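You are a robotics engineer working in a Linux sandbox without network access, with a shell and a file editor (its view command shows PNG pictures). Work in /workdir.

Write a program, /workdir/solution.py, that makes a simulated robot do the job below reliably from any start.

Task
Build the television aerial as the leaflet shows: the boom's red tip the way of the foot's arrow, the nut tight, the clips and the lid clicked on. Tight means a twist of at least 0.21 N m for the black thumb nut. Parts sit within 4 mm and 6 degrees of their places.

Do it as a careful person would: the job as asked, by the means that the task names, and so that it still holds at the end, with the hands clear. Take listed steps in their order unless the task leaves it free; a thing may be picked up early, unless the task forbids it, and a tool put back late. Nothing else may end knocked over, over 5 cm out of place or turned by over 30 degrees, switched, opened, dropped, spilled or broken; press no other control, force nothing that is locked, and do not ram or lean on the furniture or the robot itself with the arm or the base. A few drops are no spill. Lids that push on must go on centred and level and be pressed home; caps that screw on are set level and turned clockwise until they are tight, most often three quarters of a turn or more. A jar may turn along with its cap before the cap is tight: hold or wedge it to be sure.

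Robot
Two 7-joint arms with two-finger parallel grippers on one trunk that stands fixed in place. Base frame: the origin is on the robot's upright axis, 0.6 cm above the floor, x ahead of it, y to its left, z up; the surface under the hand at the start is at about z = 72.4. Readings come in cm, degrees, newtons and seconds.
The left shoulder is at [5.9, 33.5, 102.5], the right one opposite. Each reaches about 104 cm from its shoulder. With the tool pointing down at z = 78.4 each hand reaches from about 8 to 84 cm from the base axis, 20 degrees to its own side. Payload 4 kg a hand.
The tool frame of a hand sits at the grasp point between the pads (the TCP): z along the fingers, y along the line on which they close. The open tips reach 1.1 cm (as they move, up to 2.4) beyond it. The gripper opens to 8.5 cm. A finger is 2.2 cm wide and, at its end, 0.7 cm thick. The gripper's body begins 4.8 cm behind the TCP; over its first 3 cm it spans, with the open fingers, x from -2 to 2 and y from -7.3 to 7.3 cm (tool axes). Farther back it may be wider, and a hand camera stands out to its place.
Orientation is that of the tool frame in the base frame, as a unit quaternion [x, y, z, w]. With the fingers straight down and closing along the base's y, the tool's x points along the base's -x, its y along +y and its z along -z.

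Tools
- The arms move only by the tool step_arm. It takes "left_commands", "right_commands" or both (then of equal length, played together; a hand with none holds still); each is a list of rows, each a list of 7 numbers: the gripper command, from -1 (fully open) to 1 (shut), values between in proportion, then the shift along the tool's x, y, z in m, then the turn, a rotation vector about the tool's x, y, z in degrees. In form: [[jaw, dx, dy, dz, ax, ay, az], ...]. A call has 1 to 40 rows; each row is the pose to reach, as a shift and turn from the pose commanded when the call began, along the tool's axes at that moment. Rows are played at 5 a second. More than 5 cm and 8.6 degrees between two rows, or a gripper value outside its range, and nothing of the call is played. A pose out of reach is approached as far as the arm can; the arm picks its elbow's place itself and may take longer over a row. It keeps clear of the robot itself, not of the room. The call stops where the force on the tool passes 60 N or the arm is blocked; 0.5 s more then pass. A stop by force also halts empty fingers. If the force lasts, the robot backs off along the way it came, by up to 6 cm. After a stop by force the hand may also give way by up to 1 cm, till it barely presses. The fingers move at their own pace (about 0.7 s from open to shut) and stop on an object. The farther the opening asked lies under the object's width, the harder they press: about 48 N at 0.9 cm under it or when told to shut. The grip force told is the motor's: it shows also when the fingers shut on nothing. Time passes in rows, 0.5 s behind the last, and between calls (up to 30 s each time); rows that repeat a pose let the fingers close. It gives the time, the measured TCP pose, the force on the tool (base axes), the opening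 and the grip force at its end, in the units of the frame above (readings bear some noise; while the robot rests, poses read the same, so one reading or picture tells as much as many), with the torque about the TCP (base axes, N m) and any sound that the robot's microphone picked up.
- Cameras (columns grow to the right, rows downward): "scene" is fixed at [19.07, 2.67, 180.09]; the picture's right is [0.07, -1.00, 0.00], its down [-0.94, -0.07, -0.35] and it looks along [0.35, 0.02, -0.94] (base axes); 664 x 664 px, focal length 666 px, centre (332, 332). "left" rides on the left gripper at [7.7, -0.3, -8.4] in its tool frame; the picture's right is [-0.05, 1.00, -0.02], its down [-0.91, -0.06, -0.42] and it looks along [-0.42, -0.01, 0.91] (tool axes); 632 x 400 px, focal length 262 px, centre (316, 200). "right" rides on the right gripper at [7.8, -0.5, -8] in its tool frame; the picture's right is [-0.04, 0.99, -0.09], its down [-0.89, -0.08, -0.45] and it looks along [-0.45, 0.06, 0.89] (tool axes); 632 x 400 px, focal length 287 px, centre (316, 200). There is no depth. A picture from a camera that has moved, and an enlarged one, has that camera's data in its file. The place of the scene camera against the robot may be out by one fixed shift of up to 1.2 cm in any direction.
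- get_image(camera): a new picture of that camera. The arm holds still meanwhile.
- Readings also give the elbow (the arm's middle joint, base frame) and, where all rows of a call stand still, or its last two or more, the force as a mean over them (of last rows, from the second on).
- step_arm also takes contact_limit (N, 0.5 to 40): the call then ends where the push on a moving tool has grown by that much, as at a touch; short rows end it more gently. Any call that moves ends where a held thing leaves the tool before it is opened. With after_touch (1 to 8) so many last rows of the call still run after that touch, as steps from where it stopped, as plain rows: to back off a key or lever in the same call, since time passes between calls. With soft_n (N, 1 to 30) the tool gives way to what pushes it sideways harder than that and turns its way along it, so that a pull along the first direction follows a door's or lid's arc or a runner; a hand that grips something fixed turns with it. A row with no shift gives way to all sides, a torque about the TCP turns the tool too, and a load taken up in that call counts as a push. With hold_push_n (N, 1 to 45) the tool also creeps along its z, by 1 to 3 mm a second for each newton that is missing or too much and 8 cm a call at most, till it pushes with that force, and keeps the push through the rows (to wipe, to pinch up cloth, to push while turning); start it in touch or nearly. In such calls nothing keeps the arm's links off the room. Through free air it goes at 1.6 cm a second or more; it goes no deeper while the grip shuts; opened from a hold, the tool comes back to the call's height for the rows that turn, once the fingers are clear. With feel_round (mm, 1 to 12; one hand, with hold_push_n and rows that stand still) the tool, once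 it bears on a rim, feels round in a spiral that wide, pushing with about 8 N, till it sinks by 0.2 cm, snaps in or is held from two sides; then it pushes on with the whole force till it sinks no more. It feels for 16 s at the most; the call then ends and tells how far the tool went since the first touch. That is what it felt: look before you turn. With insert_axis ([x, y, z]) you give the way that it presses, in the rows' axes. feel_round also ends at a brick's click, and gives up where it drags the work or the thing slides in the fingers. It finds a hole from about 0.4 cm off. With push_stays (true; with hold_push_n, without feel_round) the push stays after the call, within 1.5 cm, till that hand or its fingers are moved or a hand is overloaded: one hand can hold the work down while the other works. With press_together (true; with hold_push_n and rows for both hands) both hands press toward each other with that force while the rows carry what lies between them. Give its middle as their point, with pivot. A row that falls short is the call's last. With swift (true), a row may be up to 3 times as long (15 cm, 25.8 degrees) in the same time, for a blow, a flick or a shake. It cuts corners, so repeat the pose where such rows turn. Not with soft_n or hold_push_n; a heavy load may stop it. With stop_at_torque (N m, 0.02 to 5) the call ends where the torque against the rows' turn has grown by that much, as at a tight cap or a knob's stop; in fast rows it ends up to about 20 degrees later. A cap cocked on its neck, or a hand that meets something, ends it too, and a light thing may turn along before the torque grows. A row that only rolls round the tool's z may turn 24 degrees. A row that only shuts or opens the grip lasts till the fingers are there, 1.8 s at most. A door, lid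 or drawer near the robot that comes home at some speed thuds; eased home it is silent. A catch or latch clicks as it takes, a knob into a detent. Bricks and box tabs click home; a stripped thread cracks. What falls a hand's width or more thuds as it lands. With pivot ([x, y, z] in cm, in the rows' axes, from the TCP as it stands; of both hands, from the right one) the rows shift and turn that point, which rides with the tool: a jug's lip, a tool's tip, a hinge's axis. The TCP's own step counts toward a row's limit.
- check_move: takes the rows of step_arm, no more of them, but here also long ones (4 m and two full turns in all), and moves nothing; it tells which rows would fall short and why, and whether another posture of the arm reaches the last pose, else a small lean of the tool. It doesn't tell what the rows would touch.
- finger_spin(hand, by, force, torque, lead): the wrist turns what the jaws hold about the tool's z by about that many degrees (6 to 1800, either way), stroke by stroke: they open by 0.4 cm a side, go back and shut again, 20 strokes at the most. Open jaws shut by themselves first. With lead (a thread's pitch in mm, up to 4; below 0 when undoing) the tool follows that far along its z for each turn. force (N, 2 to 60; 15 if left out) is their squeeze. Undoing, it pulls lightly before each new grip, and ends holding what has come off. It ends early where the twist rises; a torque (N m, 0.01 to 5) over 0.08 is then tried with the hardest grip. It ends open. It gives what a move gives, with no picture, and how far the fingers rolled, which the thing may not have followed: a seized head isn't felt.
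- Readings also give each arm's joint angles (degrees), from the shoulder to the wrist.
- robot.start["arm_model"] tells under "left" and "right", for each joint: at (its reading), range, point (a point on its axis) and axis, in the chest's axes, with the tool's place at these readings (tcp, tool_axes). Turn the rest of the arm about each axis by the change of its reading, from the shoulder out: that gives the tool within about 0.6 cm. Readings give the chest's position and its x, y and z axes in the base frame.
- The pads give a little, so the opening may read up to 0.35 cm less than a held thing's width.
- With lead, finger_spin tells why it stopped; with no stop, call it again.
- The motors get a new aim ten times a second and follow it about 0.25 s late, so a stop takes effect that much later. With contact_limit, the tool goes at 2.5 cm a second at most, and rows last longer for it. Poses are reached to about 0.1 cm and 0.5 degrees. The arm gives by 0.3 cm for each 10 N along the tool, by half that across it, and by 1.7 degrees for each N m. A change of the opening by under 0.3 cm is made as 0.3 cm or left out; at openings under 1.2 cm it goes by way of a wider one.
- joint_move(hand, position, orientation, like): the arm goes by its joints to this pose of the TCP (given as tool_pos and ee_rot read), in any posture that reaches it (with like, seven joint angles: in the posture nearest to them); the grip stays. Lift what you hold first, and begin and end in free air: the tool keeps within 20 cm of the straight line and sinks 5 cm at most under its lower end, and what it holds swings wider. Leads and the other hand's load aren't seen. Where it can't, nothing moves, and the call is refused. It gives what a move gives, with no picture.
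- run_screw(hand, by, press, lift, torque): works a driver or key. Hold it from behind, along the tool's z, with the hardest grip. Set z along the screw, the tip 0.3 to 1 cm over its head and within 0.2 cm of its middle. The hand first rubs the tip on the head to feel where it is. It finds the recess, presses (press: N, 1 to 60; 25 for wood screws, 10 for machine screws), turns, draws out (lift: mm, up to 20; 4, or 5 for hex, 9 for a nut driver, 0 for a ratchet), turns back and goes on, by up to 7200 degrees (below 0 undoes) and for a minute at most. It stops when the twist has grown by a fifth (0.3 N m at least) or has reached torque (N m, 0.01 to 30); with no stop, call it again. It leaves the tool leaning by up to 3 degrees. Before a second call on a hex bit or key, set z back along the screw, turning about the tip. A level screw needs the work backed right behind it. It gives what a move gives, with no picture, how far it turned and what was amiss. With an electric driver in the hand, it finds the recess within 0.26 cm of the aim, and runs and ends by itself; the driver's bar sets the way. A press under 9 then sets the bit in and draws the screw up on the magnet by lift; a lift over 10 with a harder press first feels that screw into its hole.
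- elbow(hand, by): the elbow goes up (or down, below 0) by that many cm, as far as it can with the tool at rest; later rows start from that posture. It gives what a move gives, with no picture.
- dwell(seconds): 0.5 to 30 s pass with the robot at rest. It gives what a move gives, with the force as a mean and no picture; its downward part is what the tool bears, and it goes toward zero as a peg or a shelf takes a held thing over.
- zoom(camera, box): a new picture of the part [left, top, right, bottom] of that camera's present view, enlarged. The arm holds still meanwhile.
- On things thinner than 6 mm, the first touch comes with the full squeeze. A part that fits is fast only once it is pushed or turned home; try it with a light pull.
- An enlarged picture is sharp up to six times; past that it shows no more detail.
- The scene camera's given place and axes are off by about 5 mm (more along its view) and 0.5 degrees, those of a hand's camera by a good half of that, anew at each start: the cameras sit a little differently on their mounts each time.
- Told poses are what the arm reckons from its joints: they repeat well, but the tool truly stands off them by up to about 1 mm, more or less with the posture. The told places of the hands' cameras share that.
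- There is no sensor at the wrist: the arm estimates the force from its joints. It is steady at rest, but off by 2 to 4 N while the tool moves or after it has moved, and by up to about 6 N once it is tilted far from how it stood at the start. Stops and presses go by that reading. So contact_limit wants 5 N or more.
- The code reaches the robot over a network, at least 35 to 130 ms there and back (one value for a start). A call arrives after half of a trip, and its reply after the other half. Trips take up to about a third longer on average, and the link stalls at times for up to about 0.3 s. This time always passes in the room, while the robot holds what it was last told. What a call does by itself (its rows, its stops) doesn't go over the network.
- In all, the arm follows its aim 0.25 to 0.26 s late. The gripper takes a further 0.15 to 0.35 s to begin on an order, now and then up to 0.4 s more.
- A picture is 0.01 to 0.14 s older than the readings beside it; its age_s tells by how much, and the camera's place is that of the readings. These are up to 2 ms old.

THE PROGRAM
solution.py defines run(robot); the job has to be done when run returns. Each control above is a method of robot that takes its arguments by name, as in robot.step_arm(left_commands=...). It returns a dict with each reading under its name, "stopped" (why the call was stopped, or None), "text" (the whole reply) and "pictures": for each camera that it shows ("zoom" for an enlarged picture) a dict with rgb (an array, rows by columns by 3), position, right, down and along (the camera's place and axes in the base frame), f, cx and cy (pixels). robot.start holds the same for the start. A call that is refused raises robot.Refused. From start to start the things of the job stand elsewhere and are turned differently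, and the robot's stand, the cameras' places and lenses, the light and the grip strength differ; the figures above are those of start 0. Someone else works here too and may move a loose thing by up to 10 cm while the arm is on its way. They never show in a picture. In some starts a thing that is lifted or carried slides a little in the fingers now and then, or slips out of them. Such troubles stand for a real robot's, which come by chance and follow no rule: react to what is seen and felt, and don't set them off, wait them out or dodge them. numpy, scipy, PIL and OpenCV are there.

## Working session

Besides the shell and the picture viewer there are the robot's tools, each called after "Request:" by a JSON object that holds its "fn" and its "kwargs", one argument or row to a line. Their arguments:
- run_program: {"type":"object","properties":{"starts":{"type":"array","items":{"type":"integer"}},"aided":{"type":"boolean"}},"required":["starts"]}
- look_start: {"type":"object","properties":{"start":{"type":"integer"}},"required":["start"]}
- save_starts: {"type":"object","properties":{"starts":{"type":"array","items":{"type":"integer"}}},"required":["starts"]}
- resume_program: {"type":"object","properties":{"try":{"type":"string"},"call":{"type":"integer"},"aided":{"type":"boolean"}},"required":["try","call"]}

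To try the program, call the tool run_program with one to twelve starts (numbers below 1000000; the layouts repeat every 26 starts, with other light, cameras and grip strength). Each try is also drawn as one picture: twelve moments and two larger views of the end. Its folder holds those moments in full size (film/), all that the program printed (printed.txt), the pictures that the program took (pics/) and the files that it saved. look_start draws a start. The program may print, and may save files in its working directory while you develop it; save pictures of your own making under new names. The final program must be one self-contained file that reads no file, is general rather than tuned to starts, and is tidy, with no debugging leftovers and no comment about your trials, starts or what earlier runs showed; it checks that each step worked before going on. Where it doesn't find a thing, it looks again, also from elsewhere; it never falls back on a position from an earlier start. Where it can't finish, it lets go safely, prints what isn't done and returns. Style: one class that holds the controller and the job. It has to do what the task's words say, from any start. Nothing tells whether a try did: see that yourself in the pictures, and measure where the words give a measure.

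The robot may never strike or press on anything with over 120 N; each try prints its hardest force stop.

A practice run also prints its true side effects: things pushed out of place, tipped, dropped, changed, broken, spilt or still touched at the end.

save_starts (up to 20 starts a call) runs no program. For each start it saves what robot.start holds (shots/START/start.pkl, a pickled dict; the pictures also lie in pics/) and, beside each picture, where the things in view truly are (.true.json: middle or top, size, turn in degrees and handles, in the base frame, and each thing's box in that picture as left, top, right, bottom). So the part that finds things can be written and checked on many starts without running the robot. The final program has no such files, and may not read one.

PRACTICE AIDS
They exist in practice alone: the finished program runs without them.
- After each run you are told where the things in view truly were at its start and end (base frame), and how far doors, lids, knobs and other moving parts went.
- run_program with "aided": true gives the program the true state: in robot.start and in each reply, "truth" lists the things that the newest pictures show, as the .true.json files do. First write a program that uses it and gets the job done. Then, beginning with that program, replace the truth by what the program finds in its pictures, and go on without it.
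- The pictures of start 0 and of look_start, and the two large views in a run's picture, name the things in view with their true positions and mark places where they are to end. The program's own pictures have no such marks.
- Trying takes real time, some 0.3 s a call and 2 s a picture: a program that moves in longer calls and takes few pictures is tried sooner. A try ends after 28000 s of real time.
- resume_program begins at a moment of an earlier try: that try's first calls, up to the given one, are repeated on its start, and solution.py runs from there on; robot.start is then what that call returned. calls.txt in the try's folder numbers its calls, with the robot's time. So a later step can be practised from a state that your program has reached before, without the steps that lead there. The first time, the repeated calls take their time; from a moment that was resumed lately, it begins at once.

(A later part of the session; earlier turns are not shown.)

Request:
{"fn": "run_program", "kwargs": {
  "starts": [0,1,2,3,4,5,6,7,8,9,11,12],
  "aided": true
}}

```text
start 0: the program did not end by itself; ended at 70 s after 101 calls; force stops 0; side effects: none; picture: runs/018_start0/film.png
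truly, at the start (base frame, cm): aerial foot middle [69.3, 11.4, 77.3], turned 166.0 degrees; aerial boom middle [50.9, 8.5, 74.2], turned 90.0 degrees; green balun board middle [56.1, 34.4, 74.0], turned -158.0 degrees; black thumb nut middle [59.9, -6.9, 74.1], turned 111.0 degrees; long reflector rod middle [64.1, 48.0, 74.0], turned -89.0 degrees; folded dipole loop middle [55.8, -18.6, 74.9], turned -104.0 degrees; grey dipole lid middle [56.5, 20.9, 73.9], turned -98.0 degrees; blue director rod middle [61.7, 37.9, 74.7], turned -87.0 degrees; blue director rod middle [70.5, -33.5, 73.4], turned -100.0 degrees; yellow director rod middle [71.5, -14.3, 74.0], turned -11.0 degrees; yellow director rod middle [52.0, -27.3, 74.7], turned -80.0 degrees; orange director rod middle [34.8, -10.3, 73.2], turned 138.0 degrees; orange director rod middle [59.0, -33.9, 73.2], turned -82.0 degrees; green work board middle [61.7, 8.7, 72.8], turned -90.0 degrees
truly, at the end (base frame, cm): aerial foot middle [69.3, 11.4, 77.3], turned 166.0 degrees; aerial boom middle [50.9, 8.5, 74.2], turned 90.0 degrees; green balun board middle [56.1, 34.4, 74.0], turned -158.0 degrees; black thumb nut middle [59.9, -6.9, 74.1], turned 111.0 degrees; long reflector rod middle [64.1, 48.0, 74.0], turned -89.0 degrees; folded dipole loop middle [55.8, -18.6, 74.9], turned -104.0 degrees; grey dipole lid middle [56.5, 20.9, 73.9], turned -98.0 degrees; blue director rod middle [61.7, 37.9, 74.7], turned -87.0 degrees; blue director rod middle [70.5, -33.5, 73.4], turned -100.0 degrees; yellow director rod middle [71.5, -14.3, 74.0], turned -11.0 degrees; yellow director rod middle [52.0, -27.3, 74.7], turned -80.0 degrees; orange director rod middle [34.8, -10.3, 73.2], turned 138.0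 degrees; orange director rod middle [59.0, -33.9, 73.2], turned -82.0 degrees; red valve middle [58.8, 56.9, 76.4], turned -110.0 degrees; tall glass valve middle [64.8, 56.9, 78.1], turned -120.0 degrees; black metal valve middle [58.9, 62.7, 76.2], turned -50.0 degrees

start 1: the program ran to its end; ended at 1431 s after 646 calls; force stops 0; side effects: none; picture: runs/018_start1/film.png
truly, at the start (base frame, cm): aerial foot middle [62.2, -13.0, 78.2], turned -89.0 degrees; aerial boom middle [50.3, -5.4, 75.3], turned 88.0 degrees; green balun board middle [56.5, 11.7, 75.1], turned -159.0 degrees; black thumb nut middle [75.2, -39.7, 75.2], turned -68.0 degrees; long reflector rod middle [61.1, 30.6, 75.8], turned 79.0 degrees; folded dipole loop middle [61.0, 24.0, 75.9], turned 77.0 degrees; grey dipole lid middle [60.6, 18.1, 75.0], turned 158.0 degrees; blue director rod middle [52.3, -39.8, 75.1], turned -176.0 degrees; blue director rod middle [47.1, -44.6, 75.1], turned -19.0 degrees; yellow director rod middle [71.3, -48.4, 74.5], turned -100.0 degrees; yellow director rod middle [60.5, -44.4, 75.1], turned -63.0 degrees; orange director rod middle [52.9, -29.4, 75.8], turned 84.0 degrees; orange director rod middle [70.8, -28.9, 75.1], turned 87.0 degrees; green work board middle [61.8, -5.5, 74.0], turned -92.0 degrees; aerial leaflet middle [88.3, -7.0, 86.3], turned -92.0 degrees; red valve middle [60.4, 42.6, 77.7], turned -112.0 degrees
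truly, at the end (base frame, cm): aerial foot middle [34.4, 3.3, 77.4], turned 88.0 degrees; aerial boom middle [34.4, 3.6, 79.7], turned 88.0 degrees; black thumb nut middle [34.4, 3.3, 81.0], turned 34.0 degrees; long reflector rod middle [33.7, -14.1, 80.7], turned 88.0 degrees; folded dipole loop middle [33.9, -8.8, 80.8], turned 88.0 degrees; grey dipole lid middle [33.9, -8.8, 82.6], turned 88.0 degrees; blue director rod middle [34.1, -3.9, 80.7], turned -92.0 degrees; blue director rod middle [34.3, 0.1, 80.7], turned -91.0 degrees; yellow director rod middle [34.7, 11.5, 80.7], turned -92.0 degrees; yellow director rod middle [34.5, 7.4, 80.7], turned -91.0 degrees; orange director rod middle [34.8, 15.7, 80.7], turned 88.0 degrees; orange director rod middle [35.0, 19.8, 80.7], turned -92.0 degrees; red valve middle [60.4, 42.6, 77.7], turned -112.0 degrees; black metal valve middle [60.6, 48.6, 77.5], turned -52.0 degrees; gold valve middle [60.8, 54.5, 77.7], turned -82.0 degrees; tall glass valve middle [66.5, 42.4, 79.4], turned -122.0 degrees
[196] setback: the fingers missed the dipole
[201] setback: the dipole isn't where it was
[574] setback: the orange slipped out of the fingers
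[644] the aerial is built
end: stage 15 calls 646 t 1431.3 cpu 125

start 2: the program did not end by itself; ended at 118 s after 101 calls; force stops 0; side effects: none; picture: runs/018_start2/film.png
truly, at the start (base frame, cm): aerial foot middle [76.3, 19.4, 77.5], turned 95.0 degrees; aerial boom middle [60.5, 10.8, 74.5], turned 92.0 degrees; green balun board middle [65.6, 29.4, 74.3], turned -17.0 degrees; black thumb nut middle [69.7, -5.1, 74.4], turned 116.0 degrees; long reflector rod middle [80.2, 49.6, 74.3], turned 86.0 degrees; folded dipole loop middle [70.7, 44.6, 75.1], turned -71.0 degrees; grey dipole lid middle [72.8, 37.6, 74.2], turned 125.0 degrees; blue director rod middle [63.2, -17.1, 75.0], turned 93.0 degrees; blue director rod middle [84.4, -26.5, 74.3], turned -123.0 degrees; yellow director rod middle [58.9, -35.0, 73.5], turned 113.0 degrees; yellow director rod middle [61.8, -22.0, 75.0], turned 67.0 degrees; orange director rod middle [63.8, -11.4, 75.0], turned 101.0 degrees; orange director rod middle [65.1, 4.9, 74.3], turned -7.0 degrees; red valve middle [66.7, 56.9, 76.9], turned -108.0 degrees; green work board middle [71.5, 12.3, 73.1], turned -89.0 degrees
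truly, at the end (base frame, cm): aerial foot middle [76.3, 19.4, 77.5], turned 95.0 degrees; aerial boom middle [60.5, 10.8, 74.5], turned 92.0 degrees; green balun board middle [65.6, 29.4, 74.3], turned -17.0 degrees; black thumb nut middle [69.7, -5.1, 74.4], turned 116.0 degrees; long reflector rod middle [80.2, 49.6, 74.3], turned 86.0 degrees; folded dipole loop middle [70.7, 44.6, 75.1], turned -71.0 degrees; grey dipole lid middle [72.8, 37.6, 74.2], turned 125.0 degrees; blue director rod middle [63.2, -17.1, 75.0], turned 93.0 degrees; blue director rod middle [84.4, -26.5, 74.3], turned -123.0 degrees; yellow director rod middle [58.9, -35.0, 73.5], turned 113.0 degrees; yellow director rod middle [61.8, -22.0, 75.0], turned 67.0 degrees; orange director rod middle [63.8, -11.4, 75.0], turned 101.0 degrees; orange director rod middle [65.1, 4.9, 74.3], turned -7.0 degrees; red valve middle [66.7, 56.9, 76.9], turned -108.0 degrees; tall glass valve middle [72.9, 57.1, 78.6], turned -118.0 degrees; black metal valve middle [62.2, 64.4, 76.1], turned -46.0 degrees

start 3: the simulator could not run this start; take another

start 4: the program did not end by itself; ended at 71 s after 101 calls; force stops 0; side effects: none; picture: runs/018_start4/film.png
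truly, at the start (base frame, cm): aerial foot middle [69.2, 17.0, 79.0], turned -11.0 degrees; aerial boom middle [56.9, 13.1, 75.8], turned 96.0 degrees; green balun board middle [61.8, 34.7, 75.6], turned 151.0 degrees; black thumb nut middle [68.3, -26.5, 74.9], turned 9.0 degrees; long reflector rod middle [60.1, 55.9, 75.6], turned -92.0 degrees; folded dipole loop middle [65.1, 45.3, 76.5], turned 93.0 degrees; grey dipole lid middle [68.8, 39.7, 75.5], turned -130.0 degrees; blue director rod middle [62.9, -12.3, 76.3], turned 99.0 degrees; blue director rod middle [80.8, -27.8, 74.8], turned 123.0 degrees; yellow director rod middle [66.2, -4.6, 75.6], turned 40.0 degrees; yellow director rod middle [62.0, -21.5, 76.3], turned 109.0 degrees; orange director rod middle [53.6, -7.5, 74.8], turned -175.0 degrees; orange director rod middle [79.9, -8.0, 75.6], turned -124.0 degrees; green work board middle [67.5, 14.5, 74.4], turned -84.0 degrees
truly, at the end (base frame, cm): aerial foot middle [69.2, 17.0, 79.0], turned -11.0 degrees; aerial boom middle [56.9, 13.1, 75.8], turned 96.0 degrees; green balun board middle [61.8, 34.7, 75.6], turned 151.0 degrees; black thumb nut middle [68.3, -26.5, 74.9], turned 9.0 degrees; long reflector rod middle [60.1, 55.9, 75.6], turned -92.0 degrees; folded dipole loop middle [65.1, 45.3, 76.5], turned 93.0 degrees; grey dipole lid middle [68.8, 39.7, 75.5], turned -130.0 degrees; blue director rod middle [62.9, -12.3, 76.3], turned 99.0 degrees; blue director rod middle [80.8, -27.8, 74.8], turned 123.0 degrees; yellow director rod middle [66.2, -4.6, 75.6], turned 40.0 degrees; yellow director rod middle [62.0, -21.5, 76.3], turned 109.0 degrees; orange director rod middle [53.6, -7.5, 74.8], turned -175.0 degrees;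 orange director rod middle [79.9, -8.0, 75.6], turned -124.0 degrees; red valve middle [59.3, 61.8, 78.2], turned -104.0 degrees; green work board middle [67.5, 14.5, 74.4], turned -84.0 degrees; tall glass valve middle [70.5, 61.9, 79.4], turned -148.0 degrees

start 5: the program ran to its end; ended at 1436 s after 617 calls; force stops 0; side effects: none; picture: runs/018_start5/film.png
truly, at the start (base frame, cm): aerial foot middle [70.3, 8.3, 77.1], turned 98.0 degrees; aerial boom middle [52.8, 5.3, 73.9], turned 88.0 degrees; green balun board middle [71.2, 46.9, 73.7], turned 109.0 degrees; black thumb nut middle [56.7, -8.5, 73.9], turned -71.0 degrees; long reflector rod middle [64.2, 43.2, 74.5], turned 75.0 degrees; folded dipole loop middle [71.1, 31.9, 74.6], turned -113.0 degrees; grey dipole lid middle [60.2, 21.6, 73.6], turned 135.0 degrees; blue director rod middle [54.3, -29.8, 73.8], turned 5.0 degrees; blue director rod middle [61.6, -20.4, 73.8], turned 83.0 degrees; yellow director rod middle [70.3, -20.0, 74.5], turned -13.0 degrees; yellow director rod middle [37.9, -11.8, 73.0], turned 179.0 degrees; orange director rod middle [57.0, -18.0, 74.5], turned 83.0 degrees; orange director rod middle [75.2, -36.3, 73.1], turned -60.0 degrees; green work board middle [63.5, 6.7, 72.5], turned -92.0 degrees; red valve middle [56.0, 52.6, 75.7], turned -166.0 degrees
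truly, at the end (base frame, cm): aerial foot middle [36.8, 3.1, 76.3], turned 88.0 degrees; aerial boom middle [36.8, 3.4, 78.8], turned 88.0 degrees; black thumb nut middle [36.8, 3.1, 80.3], turned 73.0 degrees; long reflector rod middle [36.1, -16.0, 79.9], turned 88.0 degrees; folded dipole loop middle [36.3, -10.2, 80.1], turned -92.0 degrees; grey dipole lid middle [36.3, -10.2, 82.0], turned 88.0 degrees; blue director rod middle [36.5, -4.8, 79.9], turned -92.0 degrees; blue director rod middle [36.7, -0.5, 79.9], turned -92.0 degrees; yellow director rod middle [37.1, 12.1, 79.9], turned -92.0 degrees; yellow director rod middle [37.0, 7.6, 79.9], turned -92.0 degrees; orange director rod middle [37.3, 16.7, 79.9], turned 89.0 degrees; orange director rod middle [37.5, 21.2, 79.9], turned -91.0 degrees; red valve middle [56.0, 52.6, 75.7], turned -166.0 degrees; tall glass valve middle [72.9, 55.0, 77.4], turned -156.0 degrees
[615] the aerial is built
end: stage 15 calls 617 t 1436.3 cpu 131

start 6: the program ran to its end; ended at 1331 s after 624 calls; force stops 0; side effects: none; picture: runs/018_start6/film.png
truly, at the start (base frame, cm): aerial foot middle [70.0, 14.4, 78.8], turned 76.0 degrees; aerial boom middle [59.5, 5.5, 75.6], turned 89.0 degrees; green balun board middle [62.6, 28.7, 75.4], turned 65.0 degrees; black thumb nut middle [66.5, -34.2, 74.8], turned -153.0 degrees; long reflector rod middle [70.2, 48.1, 74.7], turned -100.0 degrees; folded dipole loop middle [70.9, 35.9, 76.3], turned 100.0 degrees; grey dipole lid middle [73.2, 29.9, 75.3], turned 92.0 degrees; blue director rod middle [57.4, -27.4, 76.2], turned -84.0 degrees; blue director rod middle [78.9, -20.4, 75.4], turned 52.0 degrees; yellow director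 rod middle [79.3, -30.9, 75.4], turned -44.0 degrees; yellow director rod middle [60.3, -21.8, 76.2], turned -70.0 degrees; orange director rod middle [62.0, -17.3, 76.2], turned 105.0 degrees; orange director rod middle [63.9, -7.1, 75.4], turned 3.0 degrees; green work board middle [69.4, 5.7, 74.2], turned -93.0 degrees
truly, at the end (base frame, cm): aerial foot middle [41.7, 3.0, 78.0], turned 88.0 degrees; aerial boom middle [41.7, 3.4, 80.5], turned 88.0 degrees; black thumb nut middle [41.7, 3.0, 82.0], turned -156.0 degrees; long reflector rod middle [41.1, -16.0, 81.6], turned 88.0 degrees; folded dipole loop middle [41.3, -10.1, 81.7], turned 88.0 degrees; grey dipole lid middle [41.3, -10.1, 83.7], turned 88.0 degrees; blue director rod middle [41.5, -4.7, 81.6], turned -91.0 degrees; blue director rod middle [41.6, -0.4, 81.6], turned -91.0 degrees; yellow director rod middle [42.0, 12.2, 81.6], turned -91.0 degrees; yellow director rod middle [41.9, 7.6, 81.6], turned -92.0 degrees; orange director rod middle [42.3, 21.3, 81.6], turned 89.0 degrees; orange director rod middle [42.1, 16.7, 81.6], turned -91.0 degrees; red valve middle [68.4, 53.9, 77.9], turned -113.0 degrees; black metal valve middle [68.6, 59.8, 77.7], turned -53.0 degrees; tall glass valve middle [74.5, 53.6, 79.6], turned -123.0 degrees; gold valve middle [68.9, 65.7, 77.9], turned -83.0 degrees
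[110] setback: the boom slipped out of the fingers
[295] setback: the balun slipped out of the fingers
[622] the aerial is built
end: stage 15 calls 624 t 1330.6 cpu 157

start 7: the program did not end by itself; ended at 75 s after 101 calls; force stops 0; side effects: none; picture: runs/018_start7/film.png
truly, at the start (base frame, cm): aerial foot middle [66.3, 4.6, 78.7], turned 147.0 degrees; aerial boom middle [52.3, 3.2, 75.4], turned 95.0 degrees; green balun board middle [55.1, 23.7, 75.2], turned -169.0 degrees; black thumb nut middle [63.1, -25.9, 75.4], turned 104.0 degrees; long reflector rod middle [63.7, 43.6, 76.0], turned -90.0 degrees; folded dipole loop middle [61.0, 37.0, 76.1], turned 102.0 degrees; grey dipole lid middle [62.6, 29.7, 75.1], turned -170.0 degrees; blue director rod middle [41.7, -23.3, 74.5], turned 169.0 degrees; blue director rod middle [70.9, -29.3, 76.0], turned 105.0 degrees; yellow director rod middle [72.7, -18.2, 76.0], turned 132.0 degrees; yellow director rod middle [61.0, -37.5, 75.2], turned -85.0 degrees; orange director rod middle [51.4, -36.1, 75.2], turned -175.0 degrees; orange director rod middle [73.6, -24.2, 76.0], turned 96.0 degrees; green work board middle [63.2, 4.5, 74.0], turned -85.0 degrees
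truly, at the end (base frame, cm): aerial foot middle [66.3, 4.6, 78.7], turned 147.0 degrees; aerial boom middle [52.3, 3.2, 75.4], turned 95.0 degrees; green balun board middle [55.1, 23.7, 75.2], turned -169.0 degrees; black thumb nut middle [63.1, -25.9, 75.4], turned 104.0 degrees; long reflector rod middle [63.7, 43.6, 76.0], turned -90.0 degrees; folded dipole loop middle [61.0, 37.0, 76.1], turned 102.0 degrees; grey dipole lid middle [62.6, 29.7, 75.1], turned -170.0 degrees; blue director rod middle [41.7, -23.3, 74.5], turned 169.0 degrees; blue director rod middle [70.9, -29.3, 76.0], turned 105.0 degrees; yellow director rod middle [72.7, -18.2, 76.0], turned 132.0 degrees; yellow director rod middle [61.0, -37.5, 75.2], turned -85.0 degrees; orange director rod middle [51.4, -36.1, 75.2], turned -175.0 degrees; orange director rod middle [73.6, -24.2, 76.0], turned 96.0 degrees; tall glass valve middle [61.9, 52.5, 79.6], turned -115.0 degrees; red valve middle [51.1, 52.9, 77.3], turned -99.0 degrees; black metal valve middle [55.1, 58.0, 77.7], turned -45.0 degrees

start 8: the program did not end by itself; ended at 72 s after 101 calls; force stops 0; side effects: none; picture: runs/018_start8/film.png
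truly, at the start (base frame, cm): aerial foot middle [64.2, 26.3, 78.1], turned 22.0 degrees; aerial boom middle [53.5, 15.7, 75.0], turned 95.0 degrees; green balun board middle [59.1, 52.7, 74.8], turned -11.0 degrees; black thumb nut middle [59.9, -5.4, 75.0], turned 165.0 degrees; long reflector rod middle [59.6, 49.6, 75.6], turned 92.0 degrees; folded dipole loop middle [61.9, 45.7, 75.7], turned 95.0 degrees; grey dipole lid middle [67.3, 39.4, 74.7], turned 7.0 degrees; blue director rod middle [52.1, -15.1, 74.8], turned -175.0 degrees; blue director rod middle [63.7, -27.3, 74.3], turned -122.0 degrees; yellow director rod middle [74.8, -10.9, 74.9], turned 112.0 degrees; yellow director rod middle [57.6, -27.5, 74.5], turned -138.0 degrees; orange director rod middle [60.9, -12.6, 75.6], turned 41.0 degrees; orange director rod middle [84.7, -26.5, 74.1], turned 135.0 degrees; green work board middle [64.5, 14.3, 73.7], turned -85.0 degrees; red valve middle [56.9, 61.9, 77.4], turned -105.0 degrees; tall glass valve middle [63.0, 62.5, 79.0], turned -115.0 degrees
truly, at the end (base frame, cm): aerial foot middle [64.2, 26.3, 78.1], turned 22.0 degrees; aerial boom middle [53.5, 15.7, 75.0], turned 95.0 degrees; green balun board middle [59.1, 52.7, 74.8], turned -11.0 degrees; black thumb nut middle [59.9, -5.4, 75.0], turned 165.0 degrees; long reflector rod middle [59.6, 49.6, 75.6], turned 92.0 degrees; folded dipole loop middle [61.9, 45.7, 75.7], turned 95.0 degrees; grey dipole lid middle [67.3, 39.4, 74.7], turned 7.0 degrees; blue director rod middle [52.1, -15.1, 74.8], turned -175.0 degrees; blue director rod middle [63.7, -27.3, 74.3], turned -122.0 degrees; yellow director rod middle [74.8, -10.9, 74.9], turned 112.0 degrees; yellow director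 rod middle [57.6, -27.5, 74.5], turned -138.0 degrees; orange director rod middle [60.9, -12.6, 75.6], turned 41.0 degrees; orange director rod middle [84.7, -26.5, 74.1], turned 135.0 degrees; red valve middle [56.9, 61.9, 77.4], turned -105.0 degrees; tall glass valve middle [63.0, 62.5, 79.0], turned -115.0 degrees; green work board middle [64.5, 14.3, 73.7], turned -85.0 degrees

start 9: the program ran to its end; ended at 1417 s after 625 calls; force stops 0; side effects: none; picture: runs/018_start9/film.png
truly, at the start (base frame, cm): aerial foot middle [75.5, -8.8, 78.0], turned 89.0 degrees; aerial boom middle [59.5, 2.1, 74.6], turned 84.0 degrees; green balun board middle [68.1, 6.6, 74.4], turned 128.0 degrees; black thumb nut middle [63.6, -34.9, 74.6], turned 173.0 degrees; long reflector rod middle [72.9, 40.4, 75.2], turned 125.0 degrees; folded dipole loop middle [78.6, 25.7, 75.4], turned -113.0 degrees; grey dipole lid middle [70.7, 15.6, 74.3], turned -106.0 degrees; blue director rod middle [59.8, -29.2, 75.2], turned -95.0 degrees; blue director rod middle [71.9, -34.5, 74.5], turned -19.0 degrees; yellow director rod middle [75.0, -24.7, 75.2], turned 84.0 degrees; yellow director rod middle [48.3, -15.7, 73.7], turned -174.0 degrees; orange director rod middle [61.2, -23.3, 75.2], turned 80.0 degrees; orange director rod middle [62.4, -37.9, 74.5], turned -109.0 degrees; green work board middle [70.5, 1.2, 73.2], turned -96.0 degrees
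truly, at the end (base frame, cm): aerial foot middle [43.4, 3.1, 77.2], turned 85.0 degrees; aerial boom middle [43.5, 3.4, 79.8], turned 85.0 degrees; black thumb nut middle [43.4, 3.1, 81.4], turned 165.0 degrees; long reflector rod middle [41.7, -16.8, 81.0], turned 85.0 degrees; folded dipole loop middle [42.2, -10.7, 81.1], turned -95.0 degrees; grey dipole lid middle [42.2, -10.7, 83.2], turned -95.0 degrees; blue director rod middle [42.7, -5.1, 81.0], turned -95.0 degrees; blue director rod middle [43.1, -0.5, 81.0], turned -95.0 degrees; yellow director rod middle [44.3, 12.6, 81.0], turned 84.0 degrees; yellow director rod middle [43.9, 7.9, 81.0], turned -94.0 degrees; orange director rod middle [44.8, 17.3, 81.0], turned 86.0 degrees; orange director rod middle [45.2, 22.1, 81.0], turned -94.0 degrees; black metal valve middle [68.0, 53.1, 76.2], turned 0.0 degrees; red valve middle [72.1, 49.3, 77.0], turned -116.0 degrees; green work board middle [70.5, 1.2, 73.2], turned -96.0 degrees
[136] setback: the fingers missed the balun
[141] setback: the balun isn't where it was
[623] the aerial is built
end: stage 15 calls 625 t 1417.1 cpu 164

start 11: the program ran to its end; ended at 257 s after 164 calls; force stops 0; side effects: none; picture: runs/018_start11/film.png
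truly, at the start (base frame, cm): aerial foot middle [73.1, 18.0, 77.9], turned 163.0 degrees; aerial boom middle [56.1, 5.2, 74.6], turned 86.0 degrees; green balun board middle [63.4, 31.5, 74.4], turned 31.0 degrees; black thumb nut middle [68.9, -32.8, 74.5], turned 132.0 degrees; long reflector rod middle [77.8, 40.3, 75.2], turned -82.0 degrees; folded dipole loop middle [70.6, 34.2, 75.3], turned -85.0 degrees; grey dipole lid middle [61.9, 1.6, 74.3], turned -42.0 degrees; blue director rod middle [56.7, -25.5, 75.2], turned -105.0 degrees; blue director rod middle [71.9, -32.5, 75.2], turned -93.0 degrees; yellow director rod middle [77.8, -18.6, 74.4], turned -99.0 degrees; yellow director rod middle [56.5, -34.0, 74.4], turned 115.0 degrees; orange director rod middle [59.4, -21.6, 75.2], turned -107.0 degrees; orange director rod middle [74.9, -24.7, 75.2], turned -113.0 degrees; green work board middle [67.3, 4.8, 73.2], turned -94.0 degrees
truly, at the end (base frame, cm): aerial foot middle [73.1, 18.0, 77.9], turned 163.0 degrees; aerial boom middle [49.8, 3.3, 73.7], turned 86.0 degrees; green balun board middle [63.4, 31.5, 74.4], turned 31.0 degrees; black thumb nut middle [68.9, -32.8, 74.5], turned 132.0 degrees; long reflector rod middle [77.8, 40.3, 75.2], turned -82.0 degrees; folded dipole loop middle [70.6, 34.2, 75.3], turned -85.0 degrees; grey dipole lid middle [61.9, 1.6, 74.3], turned -42.0 degrees; blue director rod middle [56.7, -25.5, 75.2], turned -105.0 degrees; blue director rod middle [71.9, -32.5, 75.2], turned -93.0 degrees; yellow director rod middle [77.8, -18.6, 74.4], turned -99.0 degrees; yellow director rod middle [56.5, -34.0, 74.4], turned 115.0 degrees; orange director rod middle [59.4, -21.6, 75.2], turned -107.0 degrees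; orange director rod middle [74.9, -24.7, 75.2], turned -113.0 degrees; red valve middle [67.4, 53.1, 76.9], turned -114.0 degrees; black metal valve middle [67.7, 58.9, 76.7], turned -54.0 degrees; tall glass valve middle [73.3, 52.7, 78.5], turned -124.0 degrees
[110] setback: the boom slipped out of the fingers
[140] setback: the fingers missed the boom
[154] setback: no free place for the boom
[155] setback: no free place for the boom
[156] setback: no free place for the boom
[157] setback: no free place for the boom
[158] setback: no free place for the boom
[158] not done: boom, nut, dipole, reflector, balun, lid, blue, blue, yellow, yellow, orange, orange
end: stage 3 calls 164 t 256.9 cpu 177

start 12: the program did not end by itself; ended at 98 s after 101 calls; force stops 0; side effects: none; picture: runs/018_start12/film.png
truly, at the start (base frame, cm): aerial foot middle [71.3, -8.9, 77.5], turned 146.0 degrees; aerial boom middle [55.1, -7.5, 74.4], turned 85.0 degrees; green balun board middle [61.3, 7.9, 74.3], turned -60.0 degrees; black thumb nut middle [57.5, -24.2, 74.4], turned -106.0 degrees; long reflector rod middle [68.2, 31.8, 74.3], turned -59.0 degrees; folded dipole loop middle [69.7, 22.9, 75.1], turned -80.0 degrees; grey dipole lid middle [70.1, 15.2, 74.1], turned 114.0 degrees; blue director rod middle [72.3, -34.4, 75.0], turned -94.0 degrees; blue director rod middle [76.7, -39.7, 74.3], turned -109.0 degrees; yellow director rod middle [58.3, -37.5, 75.0], turned -107.0 degrees; yellow director rod middle [53.5, -42.6, 75.0], turned -93.0 degrees; orange director rod middle [58.6, -30.5, 75.0], turned -89.0 degrees; orange director rod middle [62.0, -50.4, 73.6], turned -142.0 degrees; green work board middle [66.5, -8.2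, 73.1], turned -95.0 degrees
truly, at the end (base frame, cm): aerial foot middle [71.3, -8.9, 77.5], turned 146.0 degrees; aerial boom middle [55.1, -7.5, 74.4], turned 85.0 degrees; green balun board middle [61.3, 7.9, 74.3], turned -60.0 degrees; black thumb nut middle [57.5, -24.2, 74.4], turned -106.0 degrees; long reflector rod middle [68.2, 31.8, 74.3], turned -59.0 degrees; folded dipole loop middle [69.7, 22.9, 75.1], turned -80.0 degrees; grey dipole lid middle [70.1, 15.2, 74.1], turned 114.0 degrees; blue director rod middle [72.3, -34.4, 75.0], turned -94.0 degrees; blue director rod middle [76.7, -39.7, 74.3], turned -109.0 degrees; yellow director rod middle [58.3, -37.5, 75.0], turned -107.0 degrees; yellow director rod middle [53.5, -42.6, 75.0], turned -93.0 degrees; orange director rod middle [58.6, -30.5, 75.0], turned -89.0 degrees; orange director rod middle [62.0, -50.4, 73.6], turned -142.0 degrees; red valve middle [66.4, 39.0, 76.8], turned -115.0 degrees; black metal valve middle [66.9, 44.9, 76.6], turned -55.0 degrees; tall glass valve middle [72.5, 38.4, 78.5], turned -125.0 degrees
```

```bash
cd /workdir && ls && wc -l src/* && ls runs | tail -30 && cat mk.sh lg.sh && free -m && nproc
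```

```text
__pycache__
ed.py
exp
lg.sh
mk.sh
mont.py
pics
runs
shots
solution.py
src
start0
tmp
  209 src/10_geom.py
   84 src/15_parts.py
  112 src/20_vision.py
  231 src/25_find.py
  191 src/30_plan.py
  791 src/40_job.py
 1618 total
013_start3
013_start34
013_start4
013_start6
013_start8
013_start9
014_start1
014_start2
014_start4
014_start6
015_start0
015_start1
015_start4
015_start9
016_start0
016_start1
016_start4
017_start0
018_start0
018_start1
018_start11
018_start12
018_start2
018_start3
018_start4
018_start5
018_start6
018_start7
018_start8
018_start9
#!/bin/bash
# mk.sh            -> final solution
# mk.sh dev [more] -> with the dev appendix (and further files)
cd /workdir
cat src/*.py > solution.py
if [ "$1" = dev ]; then shift; cat exp/dev.py "$@" >> solution.py; fi
python3 -m py_compile solution.py && wc -l solution.py
#!/bin/bash
# lg.sh RUN_start from to [width]  : log lines in a call range, compact
awk -v a=$2 -v b=$3 '$1>=a && $1<=b' /workdir/runs/$1/log.txt | grep -v "plan_\|> aim\|< aim\|> feel\|> travel\|CHECKP\|< look_at\|uncover" | sed -E 's/ +/ /g; s/, /,/g; s/step_ //; s/ cpu 0\.[0-9]//; s/\x27//g' | cut -c1-${4:-210}
               total        used        free      shared  buff/cache   available
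Mem:            3984         348        3397          13         467        3636
Swap:              0           0           0
2
```

```bash
cd /workdir && ls -la runs/018_start0 | head -30; echo; tail -c 1500 runs/018_start0/printed.txt; echo; tail -n 15 runs/018_start0/log.txt | cut -c1-220; tail -n 5 runs/018_start0/calls.txt
```

```text
total 1232
drwxr-xr-x  6 agent agent    4096 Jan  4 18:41 .
drwxr-xr-x 49 agent agent    4096 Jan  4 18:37 ..
drwxr-xr-x  2 agent agent    4096 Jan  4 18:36 c
-rw-r--r--  1 agent agent    1701 Jan  1  1970 calls.txt
drwxr-xr-x  2 agent agent    4096 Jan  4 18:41 film
-rw-r--r--  1 agent agent 1126446 Jan  1  1970 film.png
-rw-r--r--  1 agent agent    5299 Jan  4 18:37 log.txt
drwxr-xr-x  2 agent agent    4096 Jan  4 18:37 pics
-rw-r--r--  1 agent agent       0 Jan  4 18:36 printed.txt
-rw-r--r--  1 agent agent   90970 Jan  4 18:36 solution.py
drwxr-xr-x  2 agent agent    4096 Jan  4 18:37 v


  77   58.3     > travel left T(54.00 14.00 103.50 y-0 l16,-0)
  78   61.0      . joint l 0  T(54.02 13.95 103.50 y0 l15,0) F [0.9, -0.7, 0.0] Tz 0.21 w 8.49 g 0.0 J [25, 20, -1, 87, 8, 60, -29] tw29 E [19, 28, 142]  
  83   61.0    < overlook view cpu 0.1
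  83   61.0    > overlook left 71.00 14.00 -0.00
  83   61.0     > travel left T(71.00 14.00 103.50 y-0 l18,-0)
  84   63.9      . joint l 0  T(71.07 14.01 103.52 y0 l18,0) F [0.4, 0.7, 2.3] Tz -0.04 w 8.49 g 0.1 J [19, 40, 0, 52, 6, 70, -20] tw21 E [32, 25, 134]  
  89   63.9    < overlook view cpu 0.1
  89   63.9    > overlook left 71.00 36.00 -0.00
  89   63.9     > travel left T(71.00 36.00 103.50 y-0 l18,-0)
  90   66.6      . joint l 0  T(70.97 36.03 103.51 y0 l18,0) F [1.0, -1.4, 0.9] Tz 0.14 w 8.49 g 0.1 J [-3, 35, 0, 62, -1, 65, 3] tw-3 E [30, 35, 137]  
  95   66.6    < overlook view cpu 0.1
  95   66.6    > overlook left 54.00 36.00 -0.00
  95   66.6     > travel left T(54.00 36.00 103.50 y-0 l16,-0)
  96   69.5      . joint l 0  T(53.95 36.06 103.49 y0 l16,0) F [0.5, -2.3, 2.9] Tz 0.11 w 8.49 g 0.1 J [-6, 14, -1, 95, -1, 55, 5] tw-4 E [16, 35, 143]  
 101   69.5    < overlook view cpu 0.1
97 69.6 s get_image
98 69.7 s zoom
99 69.8 s zoom
100 70.0 s zoom
101 70.1 s zoom
```

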